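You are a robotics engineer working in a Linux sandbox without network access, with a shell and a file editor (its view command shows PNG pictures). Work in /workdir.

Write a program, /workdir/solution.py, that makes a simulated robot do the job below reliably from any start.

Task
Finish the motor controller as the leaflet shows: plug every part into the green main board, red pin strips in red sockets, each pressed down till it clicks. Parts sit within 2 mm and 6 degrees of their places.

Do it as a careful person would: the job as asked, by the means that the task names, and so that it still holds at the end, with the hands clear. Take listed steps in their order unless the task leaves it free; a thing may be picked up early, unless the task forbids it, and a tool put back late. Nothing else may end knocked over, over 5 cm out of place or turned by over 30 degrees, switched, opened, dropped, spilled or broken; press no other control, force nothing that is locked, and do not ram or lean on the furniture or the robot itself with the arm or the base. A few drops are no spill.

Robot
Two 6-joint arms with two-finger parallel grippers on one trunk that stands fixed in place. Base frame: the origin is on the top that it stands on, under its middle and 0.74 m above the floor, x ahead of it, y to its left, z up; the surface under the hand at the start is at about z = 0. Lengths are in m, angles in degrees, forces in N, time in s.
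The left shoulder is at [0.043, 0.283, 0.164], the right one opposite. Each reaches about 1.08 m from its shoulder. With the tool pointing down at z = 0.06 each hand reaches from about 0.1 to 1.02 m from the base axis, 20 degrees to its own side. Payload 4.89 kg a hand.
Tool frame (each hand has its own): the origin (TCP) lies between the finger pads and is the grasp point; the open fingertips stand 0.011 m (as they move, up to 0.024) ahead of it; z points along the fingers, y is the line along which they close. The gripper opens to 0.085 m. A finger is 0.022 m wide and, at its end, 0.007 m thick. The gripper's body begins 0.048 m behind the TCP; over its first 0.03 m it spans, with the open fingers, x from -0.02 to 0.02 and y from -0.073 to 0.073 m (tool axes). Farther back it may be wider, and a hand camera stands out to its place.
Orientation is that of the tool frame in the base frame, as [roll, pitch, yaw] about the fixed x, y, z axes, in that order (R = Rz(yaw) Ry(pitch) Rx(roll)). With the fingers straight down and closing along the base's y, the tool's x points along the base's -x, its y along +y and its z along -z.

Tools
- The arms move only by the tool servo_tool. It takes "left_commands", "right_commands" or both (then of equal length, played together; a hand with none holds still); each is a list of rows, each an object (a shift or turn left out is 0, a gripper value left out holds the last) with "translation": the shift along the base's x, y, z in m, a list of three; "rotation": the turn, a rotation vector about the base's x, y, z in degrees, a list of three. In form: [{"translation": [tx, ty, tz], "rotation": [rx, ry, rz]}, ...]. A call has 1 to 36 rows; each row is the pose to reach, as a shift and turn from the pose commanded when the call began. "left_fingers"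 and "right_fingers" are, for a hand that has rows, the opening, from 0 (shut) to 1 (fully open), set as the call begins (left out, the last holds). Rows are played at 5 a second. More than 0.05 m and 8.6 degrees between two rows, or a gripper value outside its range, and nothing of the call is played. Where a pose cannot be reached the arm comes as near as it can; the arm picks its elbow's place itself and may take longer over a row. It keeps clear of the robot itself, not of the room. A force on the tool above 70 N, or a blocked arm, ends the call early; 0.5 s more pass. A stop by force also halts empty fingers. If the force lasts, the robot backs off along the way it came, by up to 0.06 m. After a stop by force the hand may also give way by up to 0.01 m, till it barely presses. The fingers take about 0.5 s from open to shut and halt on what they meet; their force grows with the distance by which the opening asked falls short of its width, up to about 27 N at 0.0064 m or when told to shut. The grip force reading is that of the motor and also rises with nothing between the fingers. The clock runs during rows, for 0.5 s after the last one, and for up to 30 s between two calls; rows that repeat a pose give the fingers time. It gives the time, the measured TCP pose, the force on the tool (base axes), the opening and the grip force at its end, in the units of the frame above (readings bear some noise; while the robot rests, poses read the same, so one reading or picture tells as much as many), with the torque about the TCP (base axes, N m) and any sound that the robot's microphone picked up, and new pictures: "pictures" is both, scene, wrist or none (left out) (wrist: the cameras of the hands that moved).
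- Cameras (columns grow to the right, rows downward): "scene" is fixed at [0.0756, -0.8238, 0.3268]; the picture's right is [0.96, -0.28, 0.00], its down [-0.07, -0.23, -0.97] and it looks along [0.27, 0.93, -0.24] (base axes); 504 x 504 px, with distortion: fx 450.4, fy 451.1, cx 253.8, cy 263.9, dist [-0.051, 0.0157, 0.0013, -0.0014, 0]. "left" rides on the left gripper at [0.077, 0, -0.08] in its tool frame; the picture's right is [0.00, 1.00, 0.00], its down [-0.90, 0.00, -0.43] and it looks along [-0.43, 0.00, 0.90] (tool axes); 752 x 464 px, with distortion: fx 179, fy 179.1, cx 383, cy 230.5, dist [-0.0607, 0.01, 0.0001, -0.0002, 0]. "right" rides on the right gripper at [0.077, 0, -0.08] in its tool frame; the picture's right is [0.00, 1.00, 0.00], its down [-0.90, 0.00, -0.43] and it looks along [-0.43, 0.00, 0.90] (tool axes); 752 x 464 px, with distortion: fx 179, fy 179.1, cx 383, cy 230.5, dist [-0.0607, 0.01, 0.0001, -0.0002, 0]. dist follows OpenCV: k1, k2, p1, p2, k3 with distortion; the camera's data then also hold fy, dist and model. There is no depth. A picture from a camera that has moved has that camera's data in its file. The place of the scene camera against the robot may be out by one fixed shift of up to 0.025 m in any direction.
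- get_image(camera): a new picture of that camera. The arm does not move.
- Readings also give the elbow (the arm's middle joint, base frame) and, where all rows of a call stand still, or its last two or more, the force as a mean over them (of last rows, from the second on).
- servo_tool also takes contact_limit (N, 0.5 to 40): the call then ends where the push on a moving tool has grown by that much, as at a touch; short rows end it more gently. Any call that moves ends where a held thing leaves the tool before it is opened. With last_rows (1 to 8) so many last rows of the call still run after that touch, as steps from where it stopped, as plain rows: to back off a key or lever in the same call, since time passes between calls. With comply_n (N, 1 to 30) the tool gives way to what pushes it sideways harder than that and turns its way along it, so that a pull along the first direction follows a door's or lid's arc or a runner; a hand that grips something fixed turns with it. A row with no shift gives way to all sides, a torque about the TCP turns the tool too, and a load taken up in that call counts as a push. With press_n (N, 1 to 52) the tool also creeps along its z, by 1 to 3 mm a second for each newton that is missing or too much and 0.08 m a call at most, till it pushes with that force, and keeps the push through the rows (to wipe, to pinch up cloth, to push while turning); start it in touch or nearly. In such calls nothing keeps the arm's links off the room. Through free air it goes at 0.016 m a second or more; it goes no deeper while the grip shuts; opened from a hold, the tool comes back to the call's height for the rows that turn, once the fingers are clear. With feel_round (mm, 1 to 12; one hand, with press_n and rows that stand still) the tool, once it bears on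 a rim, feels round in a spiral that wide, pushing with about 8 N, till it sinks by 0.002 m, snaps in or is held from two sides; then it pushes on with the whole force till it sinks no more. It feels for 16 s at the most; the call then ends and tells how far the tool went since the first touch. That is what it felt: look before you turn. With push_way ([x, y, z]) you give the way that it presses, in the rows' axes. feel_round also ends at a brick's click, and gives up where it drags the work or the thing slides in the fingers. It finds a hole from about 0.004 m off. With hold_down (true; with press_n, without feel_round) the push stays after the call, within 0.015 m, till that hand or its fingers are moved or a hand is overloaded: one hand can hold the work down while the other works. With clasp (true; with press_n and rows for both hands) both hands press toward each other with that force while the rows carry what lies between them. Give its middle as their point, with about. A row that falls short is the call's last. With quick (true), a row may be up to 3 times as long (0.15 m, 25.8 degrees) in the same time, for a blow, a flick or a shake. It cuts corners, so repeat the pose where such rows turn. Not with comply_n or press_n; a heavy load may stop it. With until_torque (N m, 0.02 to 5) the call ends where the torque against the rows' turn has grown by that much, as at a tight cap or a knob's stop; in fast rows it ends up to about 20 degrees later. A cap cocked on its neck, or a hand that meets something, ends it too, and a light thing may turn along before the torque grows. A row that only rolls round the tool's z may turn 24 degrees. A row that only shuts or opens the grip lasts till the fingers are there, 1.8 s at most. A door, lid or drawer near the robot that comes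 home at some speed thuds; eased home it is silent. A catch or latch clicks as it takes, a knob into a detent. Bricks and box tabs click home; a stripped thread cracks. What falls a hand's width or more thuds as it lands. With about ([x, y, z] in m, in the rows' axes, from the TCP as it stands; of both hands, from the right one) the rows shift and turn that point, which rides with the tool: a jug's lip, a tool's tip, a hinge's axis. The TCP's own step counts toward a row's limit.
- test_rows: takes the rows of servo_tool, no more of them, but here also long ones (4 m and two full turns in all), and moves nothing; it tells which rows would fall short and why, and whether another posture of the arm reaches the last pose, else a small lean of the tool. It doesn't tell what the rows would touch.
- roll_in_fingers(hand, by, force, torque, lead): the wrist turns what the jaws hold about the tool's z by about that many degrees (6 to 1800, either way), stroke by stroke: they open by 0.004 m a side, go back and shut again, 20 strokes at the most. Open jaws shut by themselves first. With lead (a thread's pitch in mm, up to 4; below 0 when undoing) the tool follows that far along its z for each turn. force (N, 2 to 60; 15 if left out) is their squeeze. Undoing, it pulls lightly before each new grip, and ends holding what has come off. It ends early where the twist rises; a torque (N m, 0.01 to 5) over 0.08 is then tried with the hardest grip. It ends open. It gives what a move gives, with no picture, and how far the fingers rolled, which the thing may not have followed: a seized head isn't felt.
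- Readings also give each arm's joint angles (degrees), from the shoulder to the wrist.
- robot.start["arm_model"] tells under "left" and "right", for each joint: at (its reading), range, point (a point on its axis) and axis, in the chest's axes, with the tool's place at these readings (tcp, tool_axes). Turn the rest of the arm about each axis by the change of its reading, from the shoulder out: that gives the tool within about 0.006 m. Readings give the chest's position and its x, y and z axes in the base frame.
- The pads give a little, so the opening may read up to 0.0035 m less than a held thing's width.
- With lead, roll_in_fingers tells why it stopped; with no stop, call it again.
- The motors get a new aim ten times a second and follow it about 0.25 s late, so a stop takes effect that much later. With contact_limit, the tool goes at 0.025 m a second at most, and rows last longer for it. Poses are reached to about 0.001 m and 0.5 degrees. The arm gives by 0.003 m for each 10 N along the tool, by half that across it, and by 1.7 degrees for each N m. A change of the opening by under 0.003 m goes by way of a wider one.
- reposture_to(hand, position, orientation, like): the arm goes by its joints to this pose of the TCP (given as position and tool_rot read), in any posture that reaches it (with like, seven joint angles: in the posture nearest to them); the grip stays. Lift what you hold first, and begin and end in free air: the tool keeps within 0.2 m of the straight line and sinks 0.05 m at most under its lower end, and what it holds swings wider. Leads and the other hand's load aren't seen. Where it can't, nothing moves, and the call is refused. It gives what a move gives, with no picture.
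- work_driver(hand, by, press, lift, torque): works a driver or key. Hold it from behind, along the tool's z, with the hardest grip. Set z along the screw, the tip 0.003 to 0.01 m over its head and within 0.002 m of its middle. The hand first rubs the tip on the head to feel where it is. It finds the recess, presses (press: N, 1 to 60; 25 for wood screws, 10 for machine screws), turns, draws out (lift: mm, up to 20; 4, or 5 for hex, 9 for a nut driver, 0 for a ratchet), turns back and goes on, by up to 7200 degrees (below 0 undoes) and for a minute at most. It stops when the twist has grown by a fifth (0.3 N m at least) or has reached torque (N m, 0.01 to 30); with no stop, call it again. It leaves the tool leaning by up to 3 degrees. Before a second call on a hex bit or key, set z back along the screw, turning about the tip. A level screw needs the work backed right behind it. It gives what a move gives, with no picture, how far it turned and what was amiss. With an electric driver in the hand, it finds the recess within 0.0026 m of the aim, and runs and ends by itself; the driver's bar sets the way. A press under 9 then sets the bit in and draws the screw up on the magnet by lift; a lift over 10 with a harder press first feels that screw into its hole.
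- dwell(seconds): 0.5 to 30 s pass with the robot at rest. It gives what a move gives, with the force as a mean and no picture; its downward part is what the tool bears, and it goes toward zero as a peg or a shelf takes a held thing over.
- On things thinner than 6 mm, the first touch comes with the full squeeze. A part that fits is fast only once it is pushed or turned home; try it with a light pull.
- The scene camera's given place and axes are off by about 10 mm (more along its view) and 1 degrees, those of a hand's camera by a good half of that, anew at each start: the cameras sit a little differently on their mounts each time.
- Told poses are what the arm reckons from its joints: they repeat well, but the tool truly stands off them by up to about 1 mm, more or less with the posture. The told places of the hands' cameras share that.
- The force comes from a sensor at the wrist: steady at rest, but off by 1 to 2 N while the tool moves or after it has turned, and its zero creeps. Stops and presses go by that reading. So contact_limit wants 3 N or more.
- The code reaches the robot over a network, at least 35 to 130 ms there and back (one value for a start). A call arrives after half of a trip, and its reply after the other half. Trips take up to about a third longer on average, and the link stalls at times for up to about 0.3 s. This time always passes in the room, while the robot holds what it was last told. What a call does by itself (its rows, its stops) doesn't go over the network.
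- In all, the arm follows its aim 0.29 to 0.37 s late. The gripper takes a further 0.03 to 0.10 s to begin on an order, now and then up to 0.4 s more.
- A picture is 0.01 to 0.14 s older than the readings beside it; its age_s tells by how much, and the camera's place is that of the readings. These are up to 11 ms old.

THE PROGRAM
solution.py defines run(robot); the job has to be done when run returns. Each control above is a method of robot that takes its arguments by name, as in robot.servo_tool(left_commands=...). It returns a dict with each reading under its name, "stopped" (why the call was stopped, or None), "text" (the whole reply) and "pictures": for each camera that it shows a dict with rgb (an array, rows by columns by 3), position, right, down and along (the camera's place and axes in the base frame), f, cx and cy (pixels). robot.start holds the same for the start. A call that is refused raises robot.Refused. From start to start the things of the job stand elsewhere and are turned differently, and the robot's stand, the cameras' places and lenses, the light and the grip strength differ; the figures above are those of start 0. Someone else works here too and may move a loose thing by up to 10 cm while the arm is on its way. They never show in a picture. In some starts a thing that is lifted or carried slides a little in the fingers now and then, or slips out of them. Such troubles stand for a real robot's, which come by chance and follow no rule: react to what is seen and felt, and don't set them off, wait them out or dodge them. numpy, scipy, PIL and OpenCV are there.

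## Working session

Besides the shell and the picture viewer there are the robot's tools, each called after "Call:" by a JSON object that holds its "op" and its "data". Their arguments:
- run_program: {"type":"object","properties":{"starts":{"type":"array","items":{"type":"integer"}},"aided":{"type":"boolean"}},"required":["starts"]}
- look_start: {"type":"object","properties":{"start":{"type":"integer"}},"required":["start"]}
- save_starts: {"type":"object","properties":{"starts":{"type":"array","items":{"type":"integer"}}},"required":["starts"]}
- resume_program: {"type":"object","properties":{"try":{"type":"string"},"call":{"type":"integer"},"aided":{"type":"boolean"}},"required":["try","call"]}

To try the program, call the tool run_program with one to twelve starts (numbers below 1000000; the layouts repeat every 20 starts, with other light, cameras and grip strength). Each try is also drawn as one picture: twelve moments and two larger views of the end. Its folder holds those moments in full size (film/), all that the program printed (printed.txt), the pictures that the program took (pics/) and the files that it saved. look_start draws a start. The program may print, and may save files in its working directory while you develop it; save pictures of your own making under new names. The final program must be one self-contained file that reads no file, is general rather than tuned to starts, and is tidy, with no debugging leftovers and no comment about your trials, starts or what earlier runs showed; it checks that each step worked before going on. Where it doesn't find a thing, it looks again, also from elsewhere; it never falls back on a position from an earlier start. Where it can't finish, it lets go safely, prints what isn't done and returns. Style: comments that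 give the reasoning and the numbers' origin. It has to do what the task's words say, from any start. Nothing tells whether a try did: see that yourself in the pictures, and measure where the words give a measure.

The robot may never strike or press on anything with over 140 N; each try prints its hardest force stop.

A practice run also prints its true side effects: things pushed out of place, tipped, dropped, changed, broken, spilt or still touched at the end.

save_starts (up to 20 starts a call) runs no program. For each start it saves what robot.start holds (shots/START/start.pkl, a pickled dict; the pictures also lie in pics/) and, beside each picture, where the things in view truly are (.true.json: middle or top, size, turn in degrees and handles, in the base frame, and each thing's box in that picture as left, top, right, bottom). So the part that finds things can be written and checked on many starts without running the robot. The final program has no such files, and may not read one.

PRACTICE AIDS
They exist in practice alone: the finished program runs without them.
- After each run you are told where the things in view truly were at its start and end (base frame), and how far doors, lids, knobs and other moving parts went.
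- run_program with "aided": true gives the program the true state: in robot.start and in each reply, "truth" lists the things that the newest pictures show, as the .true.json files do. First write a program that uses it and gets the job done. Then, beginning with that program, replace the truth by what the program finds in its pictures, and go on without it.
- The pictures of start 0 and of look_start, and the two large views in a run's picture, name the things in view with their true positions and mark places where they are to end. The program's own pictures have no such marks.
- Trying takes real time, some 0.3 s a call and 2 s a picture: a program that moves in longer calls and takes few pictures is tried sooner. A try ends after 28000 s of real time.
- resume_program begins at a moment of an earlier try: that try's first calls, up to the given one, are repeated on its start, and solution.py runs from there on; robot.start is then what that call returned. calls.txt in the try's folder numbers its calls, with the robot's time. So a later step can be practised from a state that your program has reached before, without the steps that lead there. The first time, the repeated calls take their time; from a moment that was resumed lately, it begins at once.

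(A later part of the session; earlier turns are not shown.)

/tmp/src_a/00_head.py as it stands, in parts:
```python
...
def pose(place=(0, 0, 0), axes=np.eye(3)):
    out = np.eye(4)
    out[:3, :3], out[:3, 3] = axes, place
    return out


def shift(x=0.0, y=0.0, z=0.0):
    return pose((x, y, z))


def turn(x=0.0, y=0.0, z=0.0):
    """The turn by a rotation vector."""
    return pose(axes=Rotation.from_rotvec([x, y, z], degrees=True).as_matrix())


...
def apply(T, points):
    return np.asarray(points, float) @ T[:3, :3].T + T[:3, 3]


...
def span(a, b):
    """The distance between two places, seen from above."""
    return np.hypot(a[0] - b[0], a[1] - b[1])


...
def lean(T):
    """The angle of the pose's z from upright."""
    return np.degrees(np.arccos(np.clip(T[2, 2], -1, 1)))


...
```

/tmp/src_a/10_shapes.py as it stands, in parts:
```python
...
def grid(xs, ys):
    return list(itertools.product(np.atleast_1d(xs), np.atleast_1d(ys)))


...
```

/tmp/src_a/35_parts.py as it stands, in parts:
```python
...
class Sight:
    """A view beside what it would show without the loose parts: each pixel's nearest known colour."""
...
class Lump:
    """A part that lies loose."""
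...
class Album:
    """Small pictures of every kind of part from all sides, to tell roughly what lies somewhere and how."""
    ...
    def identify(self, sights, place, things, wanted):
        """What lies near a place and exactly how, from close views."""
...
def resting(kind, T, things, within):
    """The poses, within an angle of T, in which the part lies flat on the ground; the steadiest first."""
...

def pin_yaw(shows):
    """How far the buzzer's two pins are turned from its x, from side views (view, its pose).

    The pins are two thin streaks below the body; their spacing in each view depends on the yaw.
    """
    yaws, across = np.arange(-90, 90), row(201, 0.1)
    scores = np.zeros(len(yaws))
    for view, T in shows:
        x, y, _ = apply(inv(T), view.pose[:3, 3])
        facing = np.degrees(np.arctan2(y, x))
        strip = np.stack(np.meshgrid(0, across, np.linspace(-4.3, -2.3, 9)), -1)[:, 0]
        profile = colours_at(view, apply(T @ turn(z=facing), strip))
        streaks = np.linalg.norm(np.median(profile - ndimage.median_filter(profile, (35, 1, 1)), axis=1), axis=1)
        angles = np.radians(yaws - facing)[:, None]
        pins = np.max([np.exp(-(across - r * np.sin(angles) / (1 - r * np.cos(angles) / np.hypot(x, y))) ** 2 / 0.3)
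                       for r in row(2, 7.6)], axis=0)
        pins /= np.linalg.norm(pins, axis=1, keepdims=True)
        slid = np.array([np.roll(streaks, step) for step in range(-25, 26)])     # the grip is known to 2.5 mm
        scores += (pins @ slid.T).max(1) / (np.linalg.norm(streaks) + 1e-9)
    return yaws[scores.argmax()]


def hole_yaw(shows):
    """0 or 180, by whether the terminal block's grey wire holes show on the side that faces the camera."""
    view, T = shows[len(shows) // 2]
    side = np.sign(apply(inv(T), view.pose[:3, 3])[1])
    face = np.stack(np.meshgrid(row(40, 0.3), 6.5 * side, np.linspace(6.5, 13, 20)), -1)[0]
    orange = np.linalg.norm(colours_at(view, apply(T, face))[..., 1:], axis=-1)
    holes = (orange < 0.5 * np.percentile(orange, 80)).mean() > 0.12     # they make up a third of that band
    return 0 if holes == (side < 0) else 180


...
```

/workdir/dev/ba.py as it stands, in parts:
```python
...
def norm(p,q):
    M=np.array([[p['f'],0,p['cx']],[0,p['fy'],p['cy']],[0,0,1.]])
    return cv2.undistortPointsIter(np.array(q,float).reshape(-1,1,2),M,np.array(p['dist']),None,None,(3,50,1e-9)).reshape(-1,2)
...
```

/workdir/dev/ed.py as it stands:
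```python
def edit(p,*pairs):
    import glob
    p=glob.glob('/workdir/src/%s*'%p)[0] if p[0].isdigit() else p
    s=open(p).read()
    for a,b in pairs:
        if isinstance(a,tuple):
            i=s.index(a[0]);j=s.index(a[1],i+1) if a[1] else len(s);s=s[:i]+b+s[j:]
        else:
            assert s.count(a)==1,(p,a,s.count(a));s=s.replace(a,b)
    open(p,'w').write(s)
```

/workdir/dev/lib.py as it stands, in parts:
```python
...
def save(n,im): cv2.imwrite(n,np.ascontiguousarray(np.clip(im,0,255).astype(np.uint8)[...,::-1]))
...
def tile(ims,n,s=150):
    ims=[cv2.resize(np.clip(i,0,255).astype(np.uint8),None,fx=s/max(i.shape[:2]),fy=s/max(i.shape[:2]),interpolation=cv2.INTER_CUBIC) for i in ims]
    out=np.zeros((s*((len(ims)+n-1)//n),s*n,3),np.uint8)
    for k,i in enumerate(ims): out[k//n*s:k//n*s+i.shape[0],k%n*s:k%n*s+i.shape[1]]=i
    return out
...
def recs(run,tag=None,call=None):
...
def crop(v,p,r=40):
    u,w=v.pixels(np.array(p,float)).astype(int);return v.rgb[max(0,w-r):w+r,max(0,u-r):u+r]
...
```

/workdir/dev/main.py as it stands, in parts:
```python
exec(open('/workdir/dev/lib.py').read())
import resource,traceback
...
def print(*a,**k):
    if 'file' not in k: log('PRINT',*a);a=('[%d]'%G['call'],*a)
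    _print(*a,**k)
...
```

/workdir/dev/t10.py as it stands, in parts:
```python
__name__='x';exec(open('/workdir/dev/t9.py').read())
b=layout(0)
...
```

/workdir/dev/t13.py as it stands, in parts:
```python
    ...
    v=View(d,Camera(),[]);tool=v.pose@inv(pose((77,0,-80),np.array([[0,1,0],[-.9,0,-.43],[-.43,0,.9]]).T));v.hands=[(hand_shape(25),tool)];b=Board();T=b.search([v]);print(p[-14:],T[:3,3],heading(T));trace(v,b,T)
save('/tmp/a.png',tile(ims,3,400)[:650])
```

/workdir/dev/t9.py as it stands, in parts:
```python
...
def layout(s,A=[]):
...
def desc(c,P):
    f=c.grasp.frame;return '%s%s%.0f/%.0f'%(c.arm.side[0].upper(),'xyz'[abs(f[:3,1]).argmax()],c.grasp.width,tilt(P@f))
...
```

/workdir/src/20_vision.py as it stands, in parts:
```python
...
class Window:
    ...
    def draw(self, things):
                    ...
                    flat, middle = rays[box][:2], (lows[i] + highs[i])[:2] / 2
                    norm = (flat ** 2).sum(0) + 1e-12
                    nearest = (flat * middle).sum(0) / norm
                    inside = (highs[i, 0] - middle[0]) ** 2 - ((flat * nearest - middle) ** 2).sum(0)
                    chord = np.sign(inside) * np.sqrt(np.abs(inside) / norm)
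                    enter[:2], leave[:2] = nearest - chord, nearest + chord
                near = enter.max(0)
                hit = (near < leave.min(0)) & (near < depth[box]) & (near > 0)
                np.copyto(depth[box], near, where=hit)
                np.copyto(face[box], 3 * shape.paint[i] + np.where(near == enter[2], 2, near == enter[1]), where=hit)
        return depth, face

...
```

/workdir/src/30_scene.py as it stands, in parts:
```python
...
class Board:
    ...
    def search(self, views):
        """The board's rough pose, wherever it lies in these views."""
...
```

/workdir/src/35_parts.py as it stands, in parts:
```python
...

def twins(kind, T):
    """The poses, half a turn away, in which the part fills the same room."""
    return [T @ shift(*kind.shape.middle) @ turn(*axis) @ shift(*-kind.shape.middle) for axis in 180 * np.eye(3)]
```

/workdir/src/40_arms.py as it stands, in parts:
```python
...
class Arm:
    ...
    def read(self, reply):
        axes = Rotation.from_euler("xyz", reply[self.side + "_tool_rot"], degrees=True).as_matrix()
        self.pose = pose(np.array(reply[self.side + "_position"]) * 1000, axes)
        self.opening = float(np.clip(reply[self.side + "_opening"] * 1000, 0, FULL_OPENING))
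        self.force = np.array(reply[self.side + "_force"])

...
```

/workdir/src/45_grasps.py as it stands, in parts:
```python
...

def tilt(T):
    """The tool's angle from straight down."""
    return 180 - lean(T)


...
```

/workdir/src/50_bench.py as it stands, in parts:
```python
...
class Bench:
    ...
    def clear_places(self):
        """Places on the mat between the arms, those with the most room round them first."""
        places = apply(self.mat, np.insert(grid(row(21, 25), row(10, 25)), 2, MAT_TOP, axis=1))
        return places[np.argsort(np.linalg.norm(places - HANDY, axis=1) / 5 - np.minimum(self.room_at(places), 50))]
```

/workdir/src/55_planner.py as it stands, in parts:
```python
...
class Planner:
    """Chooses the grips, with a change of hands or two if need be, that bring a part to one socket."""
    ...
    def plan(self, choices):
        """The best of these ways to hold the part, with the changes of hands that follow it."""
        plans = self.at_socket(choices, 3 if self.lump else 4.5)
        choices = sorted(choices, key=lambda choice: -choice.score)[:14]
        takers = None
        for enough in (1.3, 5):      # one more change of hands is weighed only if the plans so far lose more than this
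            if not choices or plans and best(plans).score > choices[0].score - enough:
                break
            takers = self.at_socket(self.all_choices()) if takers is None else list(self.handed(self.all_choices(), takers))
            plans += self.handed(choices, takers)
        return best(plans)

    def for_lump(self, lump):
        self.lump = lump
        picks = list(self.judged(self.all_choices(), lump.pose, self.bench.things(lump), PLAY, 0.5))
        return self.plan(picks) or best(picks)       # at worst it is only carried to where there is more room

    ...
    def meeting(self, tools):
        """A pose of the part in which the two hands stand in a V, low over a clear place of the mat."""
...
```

```bash
cd /workdir && cat > dev/f.sh <<'E'
#!/bin/bash
# f.sh run pattern before after [width]
grep -B$3 -A${4:-0} "$2" /workdir/runs/$1/log.txt | sed "s/{'contact_limit': /{cl/; s/'press_n': /pn/; s/'feel_round': /fr/; s/  */ /g; s/\[ /[/g; s/ \]/]/g; s/stopped in row [0-9]* ([a-z]* hand): //" | cut -c1-${5:-150}; echo
E
chmod +x dev/f.sh; dev/f.sh 020_start18 "PRINT red" 6 0 260; dev/f.sh 020_start18 "PRINT term" 12 0; dev/f.sh 020_start17 "FILL buzzer" 0 36; dev/f.sh 020_start4 "PRINT red.*stand" 24
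```

```text
[266 517] identify [463.2 -418.1 15.] red bl like 0.86 [463.6 -424.5 9.9] h3.4 l86.6 TRUE d[-1.4 0.3 -0.1] y-176 t86
[266 517] for_lump Rx19/45[-0. -4.6 0.2] (-4.9)
[268 523] confirm like 0.78 [-0.3 -1.6 0.] [-0.2 -0.1 -0.2] TRUE d[-1.4 0.3 -0.1] y-176 t86 h3 l87
[269 526] r {cl5} [462.3 -409.6 33.5] F [0.3, 1.2, 2.3] op 26.8 
[270 527] r [462.2 -409.3 33.8] F [-1.0, 1.1, 1.1] op 19.2 
[272 532] l [377.9 -197.2 159.8] F [4.3, -3.5, 0.9] op 0.0 ['left hand out of reach, approached as far as the arm can: row 16 (row 16: the arm would meet the other arm; short by 0.045 m and 2.0 degrees)']
[272 532] PRINT red blade fuse: a pose was out of reach

[445 844] l [363.5 100.9 111.3] F [4.9, -4.7, -2.3] op 0.0 
[457 854] yaw 0
[457 854] for_load Rx21/0[-0. -0.1 5.5] (-0.2)
[460 862] check_load like -0.45 [0. -0.1 0.8] [-0.4 4.4 0.3] TRUE d[1.5 0.6 1.] y132 t3 h132 l0
[460 862] board [238.8 -144.8 33.3] h131.8 l0.3
[462 864] check_load like -0.07 [0. -0.4 0.9] [-0.3 5.8 0.1] TRUE d[0.8 0.1 1.5] y132 t3 h132 l0
[462 864] board [239. -144.8 33.5] h131.8 l0.3
[464 870] r {cl4} [236.3 -79.2 64.2] F [-0.8, 0.8, -0.2] op 20.8 ['heard: snap', 'TOUCH']
[467 874] r [237. -79.9 103.7] F [-0.6, 0.5, -0.3] op 0.0 
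[468 876] r {cl5} [237.1 -79.6 81.4] F [0.7, -0.5, 0.8] op 0.0 
[469 879] r {cl4} [237.2 -79.5 73.8] F [-0.5, 0.1, 0.5] op 0.0 ['TOUCH']
[470 881] r {pn30} [237.5 -79.3 73.5] F [-6.1, -6.2, 31.6] op 0.0 
[471 882] PRINT terminal block: it doesn't go down into its socket

[412 765] FILL buzzer (17, -42)
[412 765] for_lump Ry14/0[1.3 -0.8 1.2] (-0.3)
[415 773] confirm like 0.83 [0.5 -0. 0.] [0. -0. 0.4] TRUE d[0.3 1.1 0.6] y12 t0 h84 l0
[416 775] r {cl5} [273.1 -215.8 39.7] F [0.2, 0.7, -0.1] op 21.9 
[417 776] r [273.1 -215.8 39.7] F [0.0, 0.6, -0.3] op 13.6 
[420 779] check_load like -0.91 [-0. 1.4 -5.1] [0.3 1.5 0.1] TRUE d[-1.3 0.2 -1.8] y11 t3 h84 l0
[420 779] for_load Ry14/0[1.3 -0.8 -3.8] (-0.4)
[422 789] l [315.3 186.7 111.4] F [1.5, 0.0, 0.5] op 0.0 
[434 799] yaw 71
[434 799] for_load Rx14/0[-0.3 -1.5 -3.8] (-0.9)
[437 810] check_load like -0.26 [0. 0.2 3.4] [0. 5.5 0.] TRUE d[-0.4 0. 4.3] y126 t2 h-89 l0
[437 810] board [385. -83.7 33.2] h-89.5 l0.1
[439 812] check_load like 0.15 [-0. 0.5 3.4] [0.1 3.2 0.] TRUE d[-0.9 0.1 3.6] y126 t2 h-90 l0
[439 812] board [384.9 -83.9 33.3] h-89.5 l0.1
[441 816] r {cl4} [341.6 -101. 63.4] F [0.0, -0.1, 0.8] op 13.6 ['TOUCH']
[442 819] r {pn12, fr2.5} [342.5 -100.5 57.7] F [2.3, 0.1, 0.5] op 13.6 ['the right tool went since the first touch: [0.0005, 0.0002, -0.0055]', 'hear
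[445 823] r [342.9 -101. 98.] F [0.3, -0.5, -0.9] op 0.0 
[446 825] r {cl5} [342.8 -101.2 76.4] F [0.0, -0.2, 0.0] op 0.0 
[447 829] r {cl4} [343.2 -101.1 67.9] F [0.0, 0.0, 0.8] op 0.0 ['TOUCH']
[448 830] r {pn30} [343.5 -100.7 67.5] F [-7.0, -3.8, 30.0] op 0.0 
[450 832] home 68.3
[450 832] FILL terminal block (50, -42)
[456 843] identify [241.8 -352.8 14.9] termin like 0.80 [239.8 -353.2 13.9] h-33.8 l0.0 TRUE d[0.3 0.2 0.2] y-33 t0
[456 843] for_lump Rx21/15[-0. -4.9 7.1] (-0.9)
[458 851] confirm like 0.70 [-0.6 -0.8 0.] [-0.2 0.1 0.2] TRUE d[0.3 0.2 0.2] y-33 t0 h-34 l0
[459 853] r {cl5} [240. -352.4 44.6] F [0.4, -0.8, 0.5] op 28.7 
[460 854] r [240. -352.4 44.5] F [0.9, -0.2, 0.5] op 20.7 
[462 860] l [254.4 -202. 35.1] F [0.1, -1.8, 6.6] op 0.0 
[463 863] l {cl4} [255.3 -202. 28.8] F [0.0, -0.7, 0.7] op 0.0 ['TOUCH']
[464 864] l {pn20} [255.2 -201.7 28.4] F [-3.0, 2.6, 19.6] op 0.0 
[477 882] check_load like -0.87 [-0. -0.2 -0.2] [-0.1 1.4 0.1] TRUE d[2.2 -0.2 -0.7] y-34 t1 h-33 l0
[477 882] for_load Rx21/15[-0. -4.6 7.1] (-0.5)
[479 889] l [315.5 186.7 111.8] F [1.1, 0.7, -7.3] op 0.0 
[491 899] yaw 0
[491 899] for_load Rx21/15[-0. -4.6 7.1] (-0.5)
[494 911] check_load like -0.80 [0. 0.6 0.9] [-0.1 3.6 0.3] TRUE d[1.5 -0.4 -0.9] y-90 t1 h-90 l0
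[494 911] board [384.7 -84. 33.] h-89.5 l0.1

[335 610] r {pn30} [329.5 11.9 81.7] F [-5.1, -6.7, 30.4] op 0.0 
[337 612] home 82.3
[337 612] FILL red blade fuse (-58, -42)
[343 622] identify [264. -66.4 14.9] red bl like 0.57 [261.8 -71. 9.8] h-32.5 l86.6 TRUE d[-0.5 0.2 -0.] y148 t86
[343 622] for_lump Rx19/90[0. 2. -2.7] > Ly4/15[4. -0. 8.6] (-4.9)
[345 629] confirm like 0.60 [0. 0. 0.] [0. 0. -0.2] TRUE d[-0.5 0.2 -0.] y148 t86 h-33 l87
[346 631] r {cl5} [259.3 -74.9 32.4] F [0.5, -0.1, -0.1] op 26.9 
[347 633] r [259.4 -74.9 32.7] F [0.3, -0.3, 0.6] op 18.7 
[350 635] check_load like 0.28 [0. -0.4 -1.] [0.1 0.6 0.1] TRUE d[0.8 -0.5 -0.1] y147 t87 h-33 l87
[350 635] for_load Rx19/90[-0. -1.3 -3.2] > Ly4/15[4. -0. 8.6] (-2.6)
[354 643] hand_over like 0.62 [-0.3 -1.1 -0.9] [0.1 0.1 0.] TRUE d[0.8 -0. -0.9] y-170 t47 h-169 l47
[355 646] l {cl5} [437.4 -34.1 105.9] F [-0.5, -0.2, -0.3] op 11.9 
[356 647] l [437.4 -34. 105.8] F [-0.1, 0.3, -0.5] op 5.1 
[360 654] check_load like 0.55 [0. 0.1 0.8] [-0.1 1.1 0.1] TRUE d[0.7 -0. 1.4] y-169 t47 h-169 l47
[360 654] for_load Ly5/15[4.2 -0. 8.3] (-0.2)
[362 658] check_load like 0.18 [0. -0.9 2.6] [-0.5 5.7 0.3] TRUE d[0.2 -0.2 0.8] y-91 t0 h-91 l0
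[362 658] board [335.2 71.6 33.2] h-91.1 l0.2
[364 660] check_load like 0.08 [0. -0.7 2.1] [-0.5 5. 0.1] TRUE d[0.2 0.3 1.6] y-91 t1 h-91 l0
[364 660] board [335.1 71.8 33.] h-91.0 l0.2
[366 664] l {cl4} [294.7 132.6 71.9] F [0.0, 0.0, 1.4] op 5.1 ['TOUCH']
[367 682] l {pn12, fr2.5} [300.2 132.1 62.4] F [0.0, 1.4, 6.5] op 5.1 ['the left tool went since the first touch: [0.0054, -0.0008, -0.0034]']
[369 685] l {pn30} [301.8 130.6 61.3] F [-0.1, -1.0, 27.5] op 5.4 
[374 694] board [335.3 71.9 33.2] h-91.1 l0.1
[374 694] stands_in like -2.79 [5. 2.9 0.] [-0.1 -0.1 0.4] TRUE d[2.4 16.7 -9.5] y-91 t86 h-91 l0
[374 694] PRINT red blade fuse: it doesn't stand in its socket
```

```bash
cd /workdir && for r in runs/01[5678]* runs/020*; do echo -n "$(basename $r):$(grep -c 'snap' $r/log.txt) "; done; echo; grep -oh "heard: [a-z ,]*" runs/0[12]*/log.txt | sort | uniq -c; cat > dev/t15.py <<'E'
import re,glob,numpy as np
np.set_printoptions(precision=1,suppress=True)
n=0
for f in sorted(glob.glob('runs/01[3-9]*/log.txt')+glob.glob('runs/02*/log.txt')):
    kind=''
    for l in open(f):
        if 'FILL' in l: kind=l.split('FILL')[1].split()[0]
        m=re.search(r'check_load like (\S+) \[(.*?)\] \[(.*?)\] TRUE d\[(.*?)\] y(\S+) t(\S+) h(\S+) l(\S+)',l)
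        if m:
            n+=1;d,r,t=(np.array(m[i].split(),float) for i in (2,3,4))
            if abs(d[2])>4 or abs(r[1])>15 or abs(t).max()>3.3 or abs(float(m[6])-float(m[8]))>10: print(f[5:-8],l.split()[0],kind,m[1],d,r[1],'true',t,m[6],m[8])
print(n)
E
python3 dev/t15.py
```

```text
016_start0:10 016_start15:10 016_start18:11 016_start4:10 017_start18:0 018_start1:11 018_start10:11 018_start2:0 018_start5:10 018_start6:11 018_start8:11 018_start9:11 020_start16:11 020_start17:11 020_start18:11 020_start2:11 020_start3:11 020_start4:11 020_start5:11 
    200 heard: snap
      3 heard: thud
016_start15 [852 yellow 0.25 [ 0.  -0.4 -2.9] 18.5 true [ 1.9 -0.1 -0. ] 86 87
018_start1 [246 radio 0.43 [ 0.  -0.1  0.3] -10.4 true [0.1 0.4 0.8] 161 147
018_start1 [268 radio 0.46 [-0.   0.8  0.4] 10.7 true [ 0.3 -0.  -0.6] 14 0
018_start1 [270 radio 0.42 [0.  0.9 0.3] 10.5 true [ 0.6  0.2 -0.2] 14 0
018_start10 [152 processor 0.04 [-0.   0.1 -2.6] -14.0 true [-1.3 -1.5 -0.2] 1 20
018_start10 [154 processor -0.22 [ 0.  -0.2 -4.7] -1.9 true [-1.5 -0.8 -0.2] 20 0
018_start10 [156 processor -0.17 [-0.  -0.1 -0.4] 0.1 true [-1.5 -1.4  4.2] 20 0
020_start16 [454 buzzer 0.08 [ 0.  -0.4  0.2] -3.8 true [-5.6 -0.6  0.1] 91 92
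020_start16 [979 buzzer -0.92 [ 0.   0.  -2.4] 0.5 true [-6.5  0.2  0.6] 93 169
020_start16 [1041 buzzer 0.22 [ 0.   0.3 -2. ] -2.5 true [ 4.4  0.1 -0.6] 90 171
020_start16 [1104 buzzer 0.32 [ 0.   0.1 -1.1] -3.7 true [ 4.8 -0.   0.4] 94 168
020_start17 [420 buzzer -0.91 [-0.   1.4 -5.1] 1.5 true [-1.3  0.2 -1.8] 3 0
020_start17 [437 buzzer -0.26 [0.  0.2 3.4] 5.5 true [-0.4  0.   4.3] 2 0
020_start17 [439 buzzer 0.15 [-0.   0.5  3.4] 3.2 true [-0.9  0.1  3.6] 2 0
623
```

```bash
cd /workdir && dev/f.sh 020_start16 "\[310 .*PRINT" 11; dev/f.sh 020_start16 "\[357 .*PRINT" 8;  dev/f.sh 020_start16 "\[502 .*PRINT" 30; dev/f.sh 020_start16 "\[534 .*PRINT" 6;  grep -h "for_lump" runs/020_start16/log.txt | tail -19 | cut -c1-150; head -3 runs/020_start16/log.txt | cut -c1-300
```

```text
[297 579] l {cl4} [211.7 89.6 67.3] F [0.2, -0.2, 1.0] op 5.3 ['TOUCH']
[298 583] l {pn12, fr2.5} [211.8 89.4 61.8] F [0.5, 0.4, 1.5] op 5.3 ['the left tool went since the first touch: [0.0002, 0.0, -0.0041]', 'heard: snap
[301 588] l [212. 87.6 100.1] F [-0.2, 0.1, 0.1] op 0.0 
[302 590] l {cl5} [212.1 87.7 77.6] F [0.0, -0.5, -0.3] op 0.0 
[303 593] l {cl4} [212.5 88.3 69.3] F [0.1, 0.6, 1.2] op 0.0 ['TOUCH']
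[304 595] l {pn30} [213.5 87.7 68.3] F [-2.1, 4.7, 30.2] op 0.0 
[306 597] home 69.6
[306 597] FILL buzzer (17, -42)
[306 597] for_lump Rx14/0[2.3 -3.9 1.2] (-1.1)
[309 610] r {cl5} [366.3 60.6 39.7] F [0.3, -0.1, -0.6] op 22.9 
[310 611] r [366.3 60.6 39.6] F [0.2, -0.3, -1.0] op 0.0 
[310 611] PRINT buzzer: the fingers didn't get it as planned

[335 658] identify [390.7 -15.8 15.] termin like 0.85 [387.4 -15.6 14.] h-89.2 l0.0 TRUE d[-0.4 -0.4 0.2] y-89 t0
[341 672] identify [242.4 449.6 7.] yellow like -10.22 
[341 672] identify [236.5 463. 7.] yellow like -5.59 
[341 672] identify [248.6 437.8 7.] yellow like -1.36 
[353 692] for_lump Lx14/165[-1.6 2.8 12.9] (-0.3)
[355 705] confirm like 0.47 [1.5 0.2 0.] [-0. 0. 2.7] TRUE d[-1. 1.9 -2.8] y-151 t90 h-158 l167
[356 707] l {cl5} [411.8 13.5 33.] F [-0.3, 0.2, 1.3] op 22.0 
[357 709] l [411.9 13.4 33.1] F [0.0, -0.1, 0.3] op 16.7 
[357 709] PRINT buzzer: the fingers didn't get it as planned

[429 847] identify [177.6 110.2 7.] radio like 0.02 
[429 847] identify [178.6 131.2 7.] radio like 0.02 
[435 859] identify [413.4 8.4 14.9] buzzer like 0.38 [415.7 3.4 15.2] h-143.0 l91.3 TRUE d[-4.2 4.6 -0.2] y-143 t90
[435 859] identify [390.3 -19.4 14.9] termin like 0.82 [387.5 -15.6 13.9] h-89.0 l0.0 TRUE d[-0.4 -0.4 0.2] y-89 t0
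[441 871] identify [191. 68.9 7.] radio like 0.12 [176. 78. 28.9] h81.2 l72.9 TRUE d[70.5 -24. 4.] y-95 t1
[441 871] identify [172.4 59.4 7.] buzzer like 0.16 [179.4 50.6 5.6] h-139.5 l43.6 TRUE d[228.8 -40.7 7.6] y-143 t90
[447 882] identify [306.6 -50.1 14.9] buzzer like -0.27 
[447 882] for_lump Lx14/90[-0. -2.7 -4.5] > Ry14/15[-7.5 0. 8.5] (-6.1)
[449 889] confirm like 0.11 [0. -0.1 0.] [0. -0. 3.8] TRUE d[-4.2 4.6 -0.2] y-143 t90 h-143 l91
[450 892] l {cl5} [422.8 4.5 36.2] F [0.3, 0.4, 0.6] op 21.6 
[451 893] l [422.9 4.6 36.4] F [0.7, 0.3, 0.5] op 14.1 
[454 896] check_load like 0.08 [0. -0.4 0.2] [-0. -3.8 0.1] TRUE d[-5.6 -0.6 0.1] y-139 t91 h-139 l92
[454 896] for_load Lx14/90[-0. -2.5 -4.3] > Ry14/15[-7.5 0. 8.5] (-3.5)
[458 909] hand_over like -0.64 [-0. 0.1 0.1] [0. 0. -0.] TRUE d[-5.5 -0.3 0.5] y47 t136 h-11 l47
[459 911] r {cl5} [379.9 34.9 105.7] F [0.5, 0.1, 0.5] op 22.0 
[460 912] r [379.8 34.8 105.8] F [0.4, 1.1, 0.7] op 14.1 
[463 920] for_load Ry14/15[7.6 0. 8.8] (-0.7)
[465 927] l [388.1 176.7 111.3] F [-0.1, 0.2, -1.5] op 0.0 
[477 938] yaw 28
[477 938] for_load Ry14/15[6.7 -3.6 8.8] (-0.7)
[482 953] board [252.8 68.6 33.2] h-94.5 l0.1
[487 969] board [252.8 68.4 33.3] h-94.5 l0.1
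[490 980] r {cl4} [209. 53.7 65.8] F [-0.4, -0.5, 2.2] op 14.1 
[491 982] r {pn30} [210.2 54.7 64.7] F [-0.8, -5.2, 29.9] op 14.1 
[497 994] board [252.9 68.5 33.3] h-94.5 l0.1
[497 994] stands_in like 0.89 [-1.1 0.8 0.] [-0.2 -0.3 -0.2] TRUE d[-0.2 0.3 6.1] y117 t180 h-95 l0
[498 996] l [210.2 55.4 99.] F [1.5, 1.1, 0.3] op 0.0 
[499 998] l {cl5} [210. 55.2 76.1] F [-0.8, 0.6, -0.4] op 0.0 
[500 1000] l {cl4} [209.9 54.9 73.6] F [0.3, 0.4, 1.9] op 0.0 ['TOUCH']
[501 1002] l {pn30} [212.4 53.7 70.6] F [3.6, 0.9, 27.9] op 0.0 
[502 1003] PRINT buzzer: it doesn't go down into its socket

[527 1048] identify [202.3 82.5 32.2] buzzer like -0.01 
[527 1048] for_lump Lx14/180[-3. -5.2 13.8] (-0.7)
[529 1067] confirm like 0.56 [0.1 0.1 0.] [-0. 0. 0.1] TRUE d[0.1 -0.9 0.] y116 t180 h116 l179
[530 1070] l {cl5} [207.8 50.5 55.4] F [0.3, -0.1, -0.6] op 22.0 
[531 1071] l [207.8 50.5 55.5] F [0.5, -0.1, -0.4] op 14.1 
[534 1074] check_load like -0.13 [-0. -0.7 0.2] [0.1 1.7 -0.2] TRUE d[-0.8 0.5 0.4] y117 t179 h116 l179
[534 1074] PRINT buzzer: it can't be brought to its socket as it is held

[275 530]   for_lump Rx19/90[ 0.   2.  -4.2] > Ly4/15[-4.1  0.   8.2] (-5.3)
[306 597]   for_lump Rx14/0[ 2.3 -3.9  1.2] (-1.1)
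[353 692]   for_lump Lx14/165[-1.6  2.8 12.9] (-0.3)
[400 785]   for_lump Lx14/165[4.9 8.4 9. ] (-0.9)
[447 882]   for_lump Lx14/90[-0.  -2.7 -4.5] > Ry14/15[-7.5  0.   8.5] (-6.1)
[527 1048]   for_lump Lx14/180[-3.  -5.2 13.8] (-0.7)
[697 1343]   for_lump Ry14/60[ 7.2  4.2 11.3] > Lx14/120[-3.8  6.7 -0.2] > Ry14/30[-8.4  0.  10.9] (-7.1)
[779 1498]   for_lump Ly14/180[-2.6 -1.5 11.8] (-0.5)
[813 1579]   for_lump Ly14/180[ 0.   0.  11.8] (-0.3)
[847 1652]   for_lump Rx21/0[-0.  -0.   4.5] (-1.0)
[943 1860]   for_lump Ly14/165[ 6.9 -4.   8.4] (-0.8)
[972 1917]   for_lump Lx14/165[ 1.2  2.  10.4] (-0.5)
[1006 1990]   for_lump Ly14/180[ 0.   0.  11.8] (-0.3)
[1034 2048]   for_lump Lx14/165[ 0.   5.5 10.6] (-0.3)
[1068 2119]   for_lump Ly14/180[ 0.   0.  11.8] (-0.3)
[1097 2178]   for_lump Lx14/165[ 0.5  0.9 11.3] (-0.4)
[1131 2250]   for_lump Ly14/180[ 0.   0.  11.8] (-0.3)
[1160 2309]   for_lump Lx14/180[ 0.   0.  11.8] (-0.3)
[1194 2380]   for_lump Lx14/90[ 0.   2.7 -4.5] > Ry14/15[-6.2  0.   7.7] (-5.7)
[4 10]    l  [ 449.2 -268.4  250.1] F [0.3, 0.1, -0.5] op 24.9 ['left hand out of reach, approached as far as the arm can: row 13 (row 13: the arm would meet the other arm; short by 0.012 m and 0.0 degrees)']
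[4 10] PRINT first look: a pose was out of reach
[18 37] cal 5 [ 1.9 -1.6 -0.5  0.1  0.5  0.3] [252.   68.6  33.2] h-94.6 l0.0 rms 0.67 TRUE d[ -0.   -0.6 -12.2] y-94 t0
```

```bash
cd /workdir && grep -h "identify.*buzzer like 0.[3-9]" runs/020_start16/log.txt | sed 's/  */ /g' | cut -c1-140; cat > dev/t15.py <<'E'
exec(open('/workdir/dev/lib.py').read())
ims=[];S=[]
for c,a,tr in recs('020_start16','identify'):
    views,place,things,k=a
    t=[t for t in tr if 'buzzer' in t['name']]
    if not t: continue
    p=np.array(t[0]['centre'])*1e3
    if span(p,place)<15:
        S.append((c,a,t[0]));print(c,p,t[0]['yaw'],t[0]['tilt'])
        ims+=[crop(v,p,16)*v.camera.gain for v in views]
save('/tmp/a.png',tile(ims,9,128))
E
python3 dev/t15.py
```

```text
[41 80] identify [371.2 59.4 15. ] buzzer like 0.89 [370.3 60.6 14. ] h-115.3 l0.0 TRUE d[-0.3 -0.6 0.5] y46 t0
[335 658] identify [410.5 8.1 15. ] buzzer like 0.33 [409.1 6.5 20.2] h-157.7 l166.8 TRUE d[-1. 1.9 -2.8] y-151 t90
[394 773] identify [413.2 8.3 14.9] buzzer like 0.35 [412. 6.9 19.7] h26.9 l167.6 TRUE d[-1.7 1.7 -2.3] y-145 t90
[435 859] identify [413.4 8.4 14.9] buzzer like 0.38 [415.7 3.4 15.2] h-143.0 l91.3 TRUE d[-4.2 4.6 -0.2] y-143 t90
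[527 1048] identify [215.3 49.6 32.2] buzzer like 0.72 [210.9 54.9 44.5] h116.2 l179.4 TRUE d[ 0.1 -0.9 0. ] y116 t180
[779 1498] identify [394.4 10.9 14.8] buzzer like 0.62 [391.5 5.7 18.8] h-67.7 l179.8 TRUE d[ 0.5 -0.7 0.7] y117 t180
[813 1579] identify [390.6 56.6 14.8] buzzer like 0.87 [388.9 55.8 18.8] h118.2 l179.8 TRUE d[ 0.1 -0.8 0.7] y118 t180
[943 1860] identify [378.1 3.1 14.7] buzzer like 0.70 [376.4 2. 18.3] h-72.8 l169.9 TRUE d[-3. -1.2 -0.8] y105 t90
[972 1917] identify [383.1 2.5 14.7] buzzer like 0.60 [380.9 3.6 18.8] h94.1 l168.4 TRUE d[-3.4 -1.4 -1.4] y110 t90
[1006 1990] identify [387.6 5.2 14.7] buzzer like 0.46 [385.4 4.6 18.7] h116.7 l179.8 TRUE d[-2.4 -2.6 -1.2] y124 t90
[1034 2048] identify [392.9 5.9 14.7] buzzer like 0.56 [390.6 7.3 19.4] h121.6 l170.5 TRUE d[-2.2 -2.1 -1.9] y126 t90
[1068 2119] identify [388.6 6.9 14.7] buzzer like 0.52 [386.7 6. 18.7] h118.3 l179.8 TRUE d[-2.7 -2.1 -1.2] y121 t90
[1097 2178] identify [391.8 6.1 14.7] buzzer like 0.60 [390. 7.2 19. ] h100.7 l167.7 TRUE d[-2.5 -1.9 -1.6] y118 t90
[1131 2250] identify [388.8 5.7 14.6] buzzer like 0.47 [386.8 5. 18.7] h132.4 l179.8 TRUE d[-2.8 -2. -1.2] y128 t90
[1160 2309] identify [387.6 8.2 14.6] buzzer like 0.45 [386.8 7.6 18.6] h146.6 l179.8 TRUE d[-1.8 -3.6 -1.1] y141 t90
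[1194 2380] identify [390. 9. 14.6] buzzer like 0.64 [385. 3.3 15.7] h-35.1 l90.1 TRUE d[-0.4 -0.3 -0.7] y144 t90
41 [370.  60.  17.] 46.0 0
335 [408.   9.  15.] -151.0 90
394 [410.   9.  15.] -145.0 90
435 [410.  10.  15.] -143.0 90
527 [211.  54.  42.] 116.0 180
779 [392.   5.  17.] 117.0 180
813 [389.  55.  17.] 118.0 180
943 [373.   1.  15.] 105.0 90
972 [377.   2.  15.] 110.0 90
1006 [383.   2.  15.] 124.0 90
1034 [388.   5.  15.] 126.0 90
1068 [384.   4.  15.] 121.0 90
1097 [387.   5.  15.] 118.0 90
1131 [384.   3.  15.] 128.0 90
1160 [385.   4.  15.] 141.0 90
1194 [386.   5.  15.] 144.0 90
```

View /tmp/a.png

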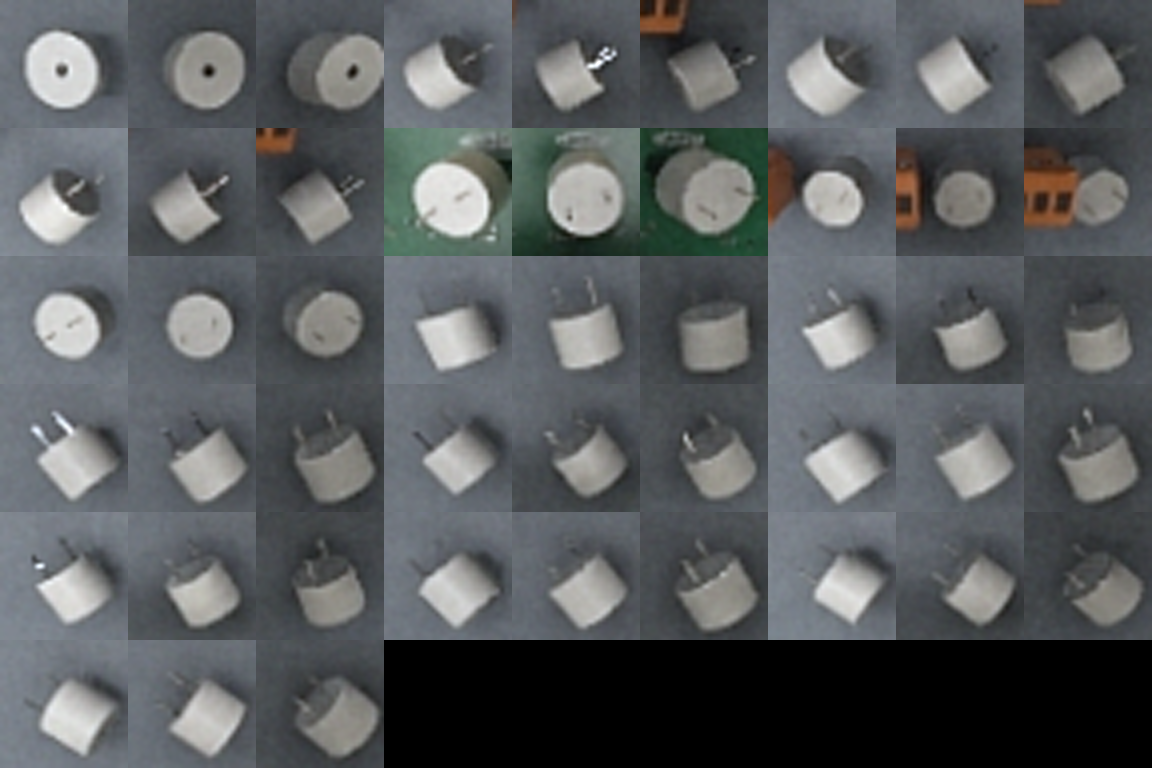

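```bash
cd /workdir && cat > /tmp/e.py <<'E'
exec(open('dev/ed.py').read())
edit('20',
(('''                np.copyto(depth[box], near, where=hit)''','        return depth, face'),'''                side = near == enter[1]
                if shape.round[i]:       # of a lying cylinder the lit top counts as one face, the flanks as another
                    top = np.abs(np.tensordot(T[2, :2], flat * near - middle, 1)) > 0.75 * (highs[i, 0] - middle[0])
                    side = top == (abs(T[2, 1]) > abs(T[2, 0]))
                np.copyto(depth[box], near, where=hit)
                np.copyto(face[box], 3 * shape.paint[i] + np.where(near == enter[2], 2, side), where=hit)
'''))
edit('35',
(('def twins(',''),'''def twins(kind, T):
    """The other poses in which the part's body fills the same room: half a turn away, or rolled if it is round."""
    shape = kind.shape
    body = shift(*np.average(shape.low + shape.high, 0, np.prod(shape.high - shape.low, 1)) / 2)
    rolls = range(0, 180, 30) if shape.round[0] else (0, 180)
    return [T @ body @ turn(x=flip) @ turn(z=roll) @ inv(body) for flip, roll in grid((0, 180), rolls)[1:]]
'''))
E
python3 /tmp/e.py; cat > dev/t17.py <<'E'
exec(open('/workdir/dev/lib.py').read())
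A=Album()
for c,a,tr in recs('020_start16','identify'):
    views,place,things,k=a
    t=[t for t in tr if 'buzzer' in t['name']]
    if not t: continue
    p=np.array(t[0]['centre'])*1e3
    if span(p,place)<15:
        things=[tuple(x) for x in things];t0=time.time()
        l=A.identify([Sight(v,things) for v in views],place,things,k)
        print(c,l.kind.name,'%.2f'%l.likeness,l.place-p,'%.0f'%lean(l.pose),t[0]['tilt'],'%.1f s'%(time.time()-t0))
E
python3 dev/t17.py
```

```text
41 buzzer 0.89 [ 0.3   0.56 -0.52] 0 0 6.2 s
335 buzzer 0.70 [0.18 0.92 0.16] 88 90 3.0 s
394 buzzer 0.38 [ 4.74 -1.03  0.61] 91 90 2.6 s
435 buzzer 0.80 [0.61 0.22 0.03] 88 90 2.7 s
527 buzzer 0.72 [-0.06  0.9  -0.02] 179 180 4.7 s
779 buzzer 0.62 [-0.48  0.69 -0.69] 180 180 4.2 s
813 buzzer 0.88 [-0.15  0.76 -0.7 ] 180 180 3.1 s
943 buzzer 0.86 [-0.29  0.38  0.81] 88 90 2.4 s
972 buzzer 0.73 [5.64 2.34 0.6 ] 91 90 2.5 s
1006 buzzer 0.83 [-0.16  0.66  0.61] 88 90 2.9 s
1034 buzzer 0.76 [-0.39  0.17  0.57] 89 90 2.8 s
1068 buzzer 0.81 [-0.04  0.3   0.41] 90 90 2.3 s
1097 buzzer 0.81 [-0.56  0.44  0.45] 90 90 2.1 s
1131 buzzer 0.81 [ 0.45 -0.17  0.62] 89 90 2.2 s
1160 buzzer 0.76 [0.36 0.74 0.52] 91 90 3.0 s
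1194 buzzer 0.84 [0.56 0.15 0.73] 91 90 3.7 s
```

```bash
cd /workdir && cat > dev/t15.py <<'E'
exec(open('/workdir/dev/lib.py').read())
A=Album();_r=refine
def refine(P,T,s,**k):
    f=_r(P,T,s,**k)
    if k.get('soften')==0.3: print('   ',apply(f.pose,BUZZER.middle)-p,'%.0f roll %.0f mis %.3f'%(lean(f.pose),np.degrees(np.arctan(f.pose[2,0]/f.pose[2,1])),f.misfit))
    return f
for c,a,tr in recs('020_start16','identify',[394,972]):
    views,place,things,k=a
    t=[t for t in tr if 'buzzer' in t['name']]
    p=np.array(t[0]['centre'])*1e3
    if span(p,place)<15:
        things=[tuple(x) for x in things];print(c)
        l=A.identify([Sight(v,things) for v in views],place,things,k)
import inspect
src=open('src/35_parts.py').read();src=src[src.index('def pin_yaw'):src.index('def hole_yaw')].replace('return yaws[scores.argmax()]','return yaws[scores.argmax()],scores.max()/len(shows),scores.mean()/len(shows),streaks.max()');exec(src)
for r in sorted(glob.glob('runs/020*')):
    for c,a,tr in recs(r[5:],'yaw'):
        S=a[0];t=min(tr,key=lambda t:np.linalg.norm(np.array(t['centre'])*1e3-S[-1][1][:3,3]))
        if 'buzz' in t['name']: print(r,c,np.array(pin_yaw(S)))
E
python3 dev/t15.py
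```

```text
394
    [-0.22 -4.48  0.48] 90 roll 10 mis 3.476
    [ 0.58 -4.83  2.03] 77 roll 28 mis 3.931
    [-0.28 -4.54  0.62] 91 roll 42 mis 3.493
    [-0.4  -4.28  0.46] 91 roll 78 mis 3.212
    [-0.31 -4.47  0.49] 91 roll -78 mis 3.441
    [-0.33 -4.44  0.61] 91 roll -46 mis 3.427
    [-0.37 -4.12  0.43] 89 roll -11 mis 3.139
    [ 4.96 -1.53  0.62] 90 roll -11 mis 3.465
    [ 4.74 -1.03  0.61] 91 roll 10 mis 3.125
    [ 4.77 -1.39  0.61] 89 roll 45 mis 3.389
    [ 4.87 -1.52  0.55] 89 roll 78 mis 3.432
    [ 4.67 -1.1   0.54] 90 roll -80 mis 3.143
    [ 4.94 -1.64  0.64] 90 roll -42 mis 3.506
972
    [5.64 2.34 0.6 ] 91 roll 28 mis 0.937
    [5.61 2.33 0.6 ] 91 roll -30 mis 0.945
    [5.65 2.34 0.52] 91 roll 3 mis 0.970
    [5.65 2.36 0.61] 92 roll 58 mis 0.946
    [5.71 2.36 0.58] 92 roll 89 mis 0.975
    [5.69 2.34 0.62] 92 roll -61 mis 0.941
    [5.64 2.33 0.61] 91 roll -32 mis 0.947
    [5.65 2.35 0.53] 91 roll -2 mis 0.971
    [0.18 0.27 0.39] 87 roll -29 mis 0.943
    [0.21 0.29 0.31] 87 roll 2 mis 0.965
    [0.18 0.28 0.4 ] 87 roll 31 mis 0.945
    [0.2  0.28 0.36] 87 roll 62 mis 0.948
    [0.19 0.32 0.29] 87 roll -88 mis 0.978
    [0.15 0.25 0.44] 87 roll -59 mis 0.940
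runs/020_start16 477 [28.    0.42  0.39  0.01]
runs/020_start16 1224 [-49.     0.88   0.63   0.16]
runs/020_start17 434 [71.    0.67  0.52  0.05]
runs/020_start18 420 [-42.     0.67   0.51   0.08]
runs/020_start2 355 [14.    0.87  0.6   0.16]
runs/020_start3 548 [40.    0.94  0.64  0.17]
runs/020_start4 503 [89.    0.91  0.61  0.12]
runs/020_start5 403 [-76.     0.92   0.58   0.06]
```

```bash
cd /workdir && cat dev/t9.py
```

```text
# offline planner test on the 20 layouts
exec(open('/workdir/dev/lib.py').read())
import json
def kind_of(t): return next((k for k in KINDS if k.name in t['name']),None)
class R: pass
def layout(s,A=[]):
    th={}
    for f in glob.glob(f'/workdir/shots/{s}/pics/*.true.json'):
        for t in json.load(open(f))['things']: th[(t['name'],tuple(t['centre']))]=t
    th=list(th.values());r=R();r.start=pickle.load(open(f'/workdir/shots/{s}/start.pkl','rb'))
    global Album;Album=lambda:None
    b=Bench(Rig(r));g=lambda w:next((t for t in th if w in t['name']),None);c=lambda t:np.array(t['centre'])*1e3
    L=g('leaflet');b.leaflet=shift(c(L)[0]-96,c(L)[1])@turn(z=L['yaw']+90)@turn(y=-60);M=g('work mat')
    b.mat=shift(*(c(M)[:2] if M else (375,c(L)[1])))@turn(z=M['yaw'] if M else -90);B=g('main');b.board.pose=shift(*c(B)[:2],SOCKET_TOP)@turn(z=B['yaw'])
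    b.walls=Boxes([(KEEP_OUT,pose()),(BEHIND_LEAFLET,b.leaflet)])
    for t in th:
        if k:=kind_of(t):
            T=shift(*c(t))@turn(z=t['yaw'])@turn(x=t['tilt'])@shift(*-k.shape.middle);T=shift(z=max(t['foot_top_z'][0]*1e3,ground_height(b.things(),c(t)))-k.shape.foot(T))@T;b.lumps.append(Lump(k,T))
    return b
def desc(c,P):
    f=c.grasp.frame;return '%s%s%.0f/%.0f'%(c.arm.side[0].upper(),'xyz'[abs(f[:3,1]).argmax()],c.grasp.width,tilt(P@f))
if __name__=='__main__':
  for s in map(int,sys.argv[1:]):
    b=layout(s);print(s,end=': ');t0=time.time()
    for site in b.board.sites:
        l=[l for l in b.lumps if l.kind is site.kind][0];p=Planner(b,site);c=p.for_lump(l);txt="" if c else "NONE %s %s"%(l.place,[x[:3,3].round() for x in p.shove(l)[1:]])
        if c:
            txt=desc(c,l.pose);d=c
            while d.taker:
                try: p.meeting({d.arm:d.tool,d.taker.arm:d.taker.tool})
                except Trouble: txt+='NOMEET'
                d=d.taker;txt+='>'+desc(d,pose())
            txt+='(%.1f)'%c.score
        if not c or (c.score<-1.6 or lean(l.pose)>50) and not("fuse" in l.kind.name and c.score>-4.9 and c.taker) or len(sys.argv)<4: print(site.kind.name[:3],txt,end=' ')
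        b.lumps.remove(l);site.filled=True
    print('t%.0f'%(time.time()-t0))
```

```bash
cd /workdir && cat > /tmp/e.py <<'E'
exec(open('dev/ed.py').read())
edit('55',
('''        choices = sorted(choices, key=lambda choice: -choice.score)[:14]
''','''        choices = varied(choices)[:16]
'''))
edit('45',
('''def tilt(T):''','''def varied(choices):
    """The best first, without more than two that differ only by a turn about the part's own z."""
    alike, out = Counter(), []
    for choice in sorted(choices, key=lambda choice: -choice.score):
        key = choice.arm, choice.grasp.width, round(tilt(choice.grasp.frame))
        alike[key] += 1
        out += [choice] * (alike[key] <= 2)
    return out


def tilt(T):'''))
E
python3 /tmp/e.py; cat > dev/t18.py <<'E'
__name__='x';exec(open('/workdir/dev/t9.py').read())
rng=np.random.default_rng(int(sys.argv[1]))
b=layout(4)
for site in b.board.sites[3:]:
    k=site.kind;print(k.name[:6],end=': ');t0=time.time()
    for s in b.board.sites: s.filled=b.board.sites.index(s)<b.board.sites.index(site)
    for nm,R in (('x',turn(x=90)),('y',turn(y=90)),('up',turn(x=180))):
        b.lumps=[];P=b.clear_places()[rng.integers(40)]
        T=shift(*P)@turn(z=rng.uniform(0,360))@R;T=next(resting(k,T,b.things(),40));l=Lump(k,T);b.lumps=[l]
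        p=Planner(b,site);c=p.for_lump(l);txt='NONE'
        if c:
            txt=desc(c,l.pose);d=c
            while d.taker:
                try: p.meeting({d.arm:d.tool,d.taker.arm:d.taker.tool})
                except Trouble: txt+='NOMEET'
                d=d.taker;txt+='>'+desc(d,pose())
            txt+='(%.1f)'%c.score+('' if c.taker or tilt(c.grasp.frame)<53 else ' FALLBACK')
        print(nm,txt,end='  ')
    print('t%.0f'%(time.time()-t0))
E
python3 dev/t18.py 0 > /tmp/o1 & python3 dev/t18.py 1; wait; cat /tmp/o1
```

```text
steppe: x Rx16/20>Lx9/15(-4.3)  y Ly20/17>Rx9/0(-4.2)  up Lx16/30>Rx9/45(-5.6)  t2
proces: x Rx45/10>Ly18/0(-4.9)  y Ry18/23>Ly18/0(-2.8)  up NONE  t3
radio : x Rx25/3>Ly24/0(-3.7)  y Ly24/35(-3.6)  up Rx25/42>Ly24/45(-5.6)  t10
relay: x Rx23/0>Ly16/0(-1.6)  y Ly16/0>Ry16/0(-1.9)  up Lx23/30>Rx23/45(-2.9)  t4
red bl: x Rx19/33>Lx19/30(-8.1)  y Ry4/2>Ly4/0(-2.7)  up Ry4/30>Ly4/45(-4.7)  t7
yellow: x Lx19/42(-4.9)  y Ly4/2>Ry4/0(-2.7)  up Ry4/45>Ly4/30(-4.5)  t2
buzzer: x Lx14/0>Ry14/135>Lx14/45(-6.9)  y Ry14/15>Lx14/105>Ry14/15(-6.9)  up Rx14/45>Ly14/45(-5.3)  t23
termin: x Lx21/0>Rx21/0(-3.0)  y Ly13/0>Rx21/0(-3.6)  up Lx21/45>Rx21/30(-4.8)  t2
steppe: x Rx16/35>Lx9/0(-3.7)  y Ry20/17>Lx9/0(-4.6)  up Lx16/30>Rx9/45(-5.6)  t2
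proces: x Rx45/10>Ly18/0(-4.8)  y Ry18/23>Ly18/0(-2.8)  up Lx45/24>Ry18/45(-8.4)  t3
radio : x Rx25/18>Ly24/0(-3.7)  y Ry24/35(-3.4)  up Rx25/27>Lx25/30(-6.1)  t10
relay: x Lx23/0>Ry16/0(-1.6)  y Ly16/0>Ry16/0(-2.0)  up Rx23/30>Lx23/45(-2.9)  t5
red bl: x Lx19/42(-4.9)  y Ry4/2>Ly4/0(-2.7)  up Ry4/45>Ly4/45(-4.3)  t2
yellow: x Rx19/3>Ly4/15(-4.9)  y Ry4/2>Ly4/0(-2.7)  up Ly4/45>Ry4/30(-4.5)  t2
buzzer: x Lx14/0>Ry14/15(-5.1)  y Ly14/15>Rx14/105>Ly14/15(-6.8)  up Ly14/0(-0.6) FALLBACK  t36
termin: x Rx21/0>Lx21/0(-3.0)  y Ly13/15>Rx21/0(-3.0)  up Rx21/45>Lx21/30(-4.8)  t2
```

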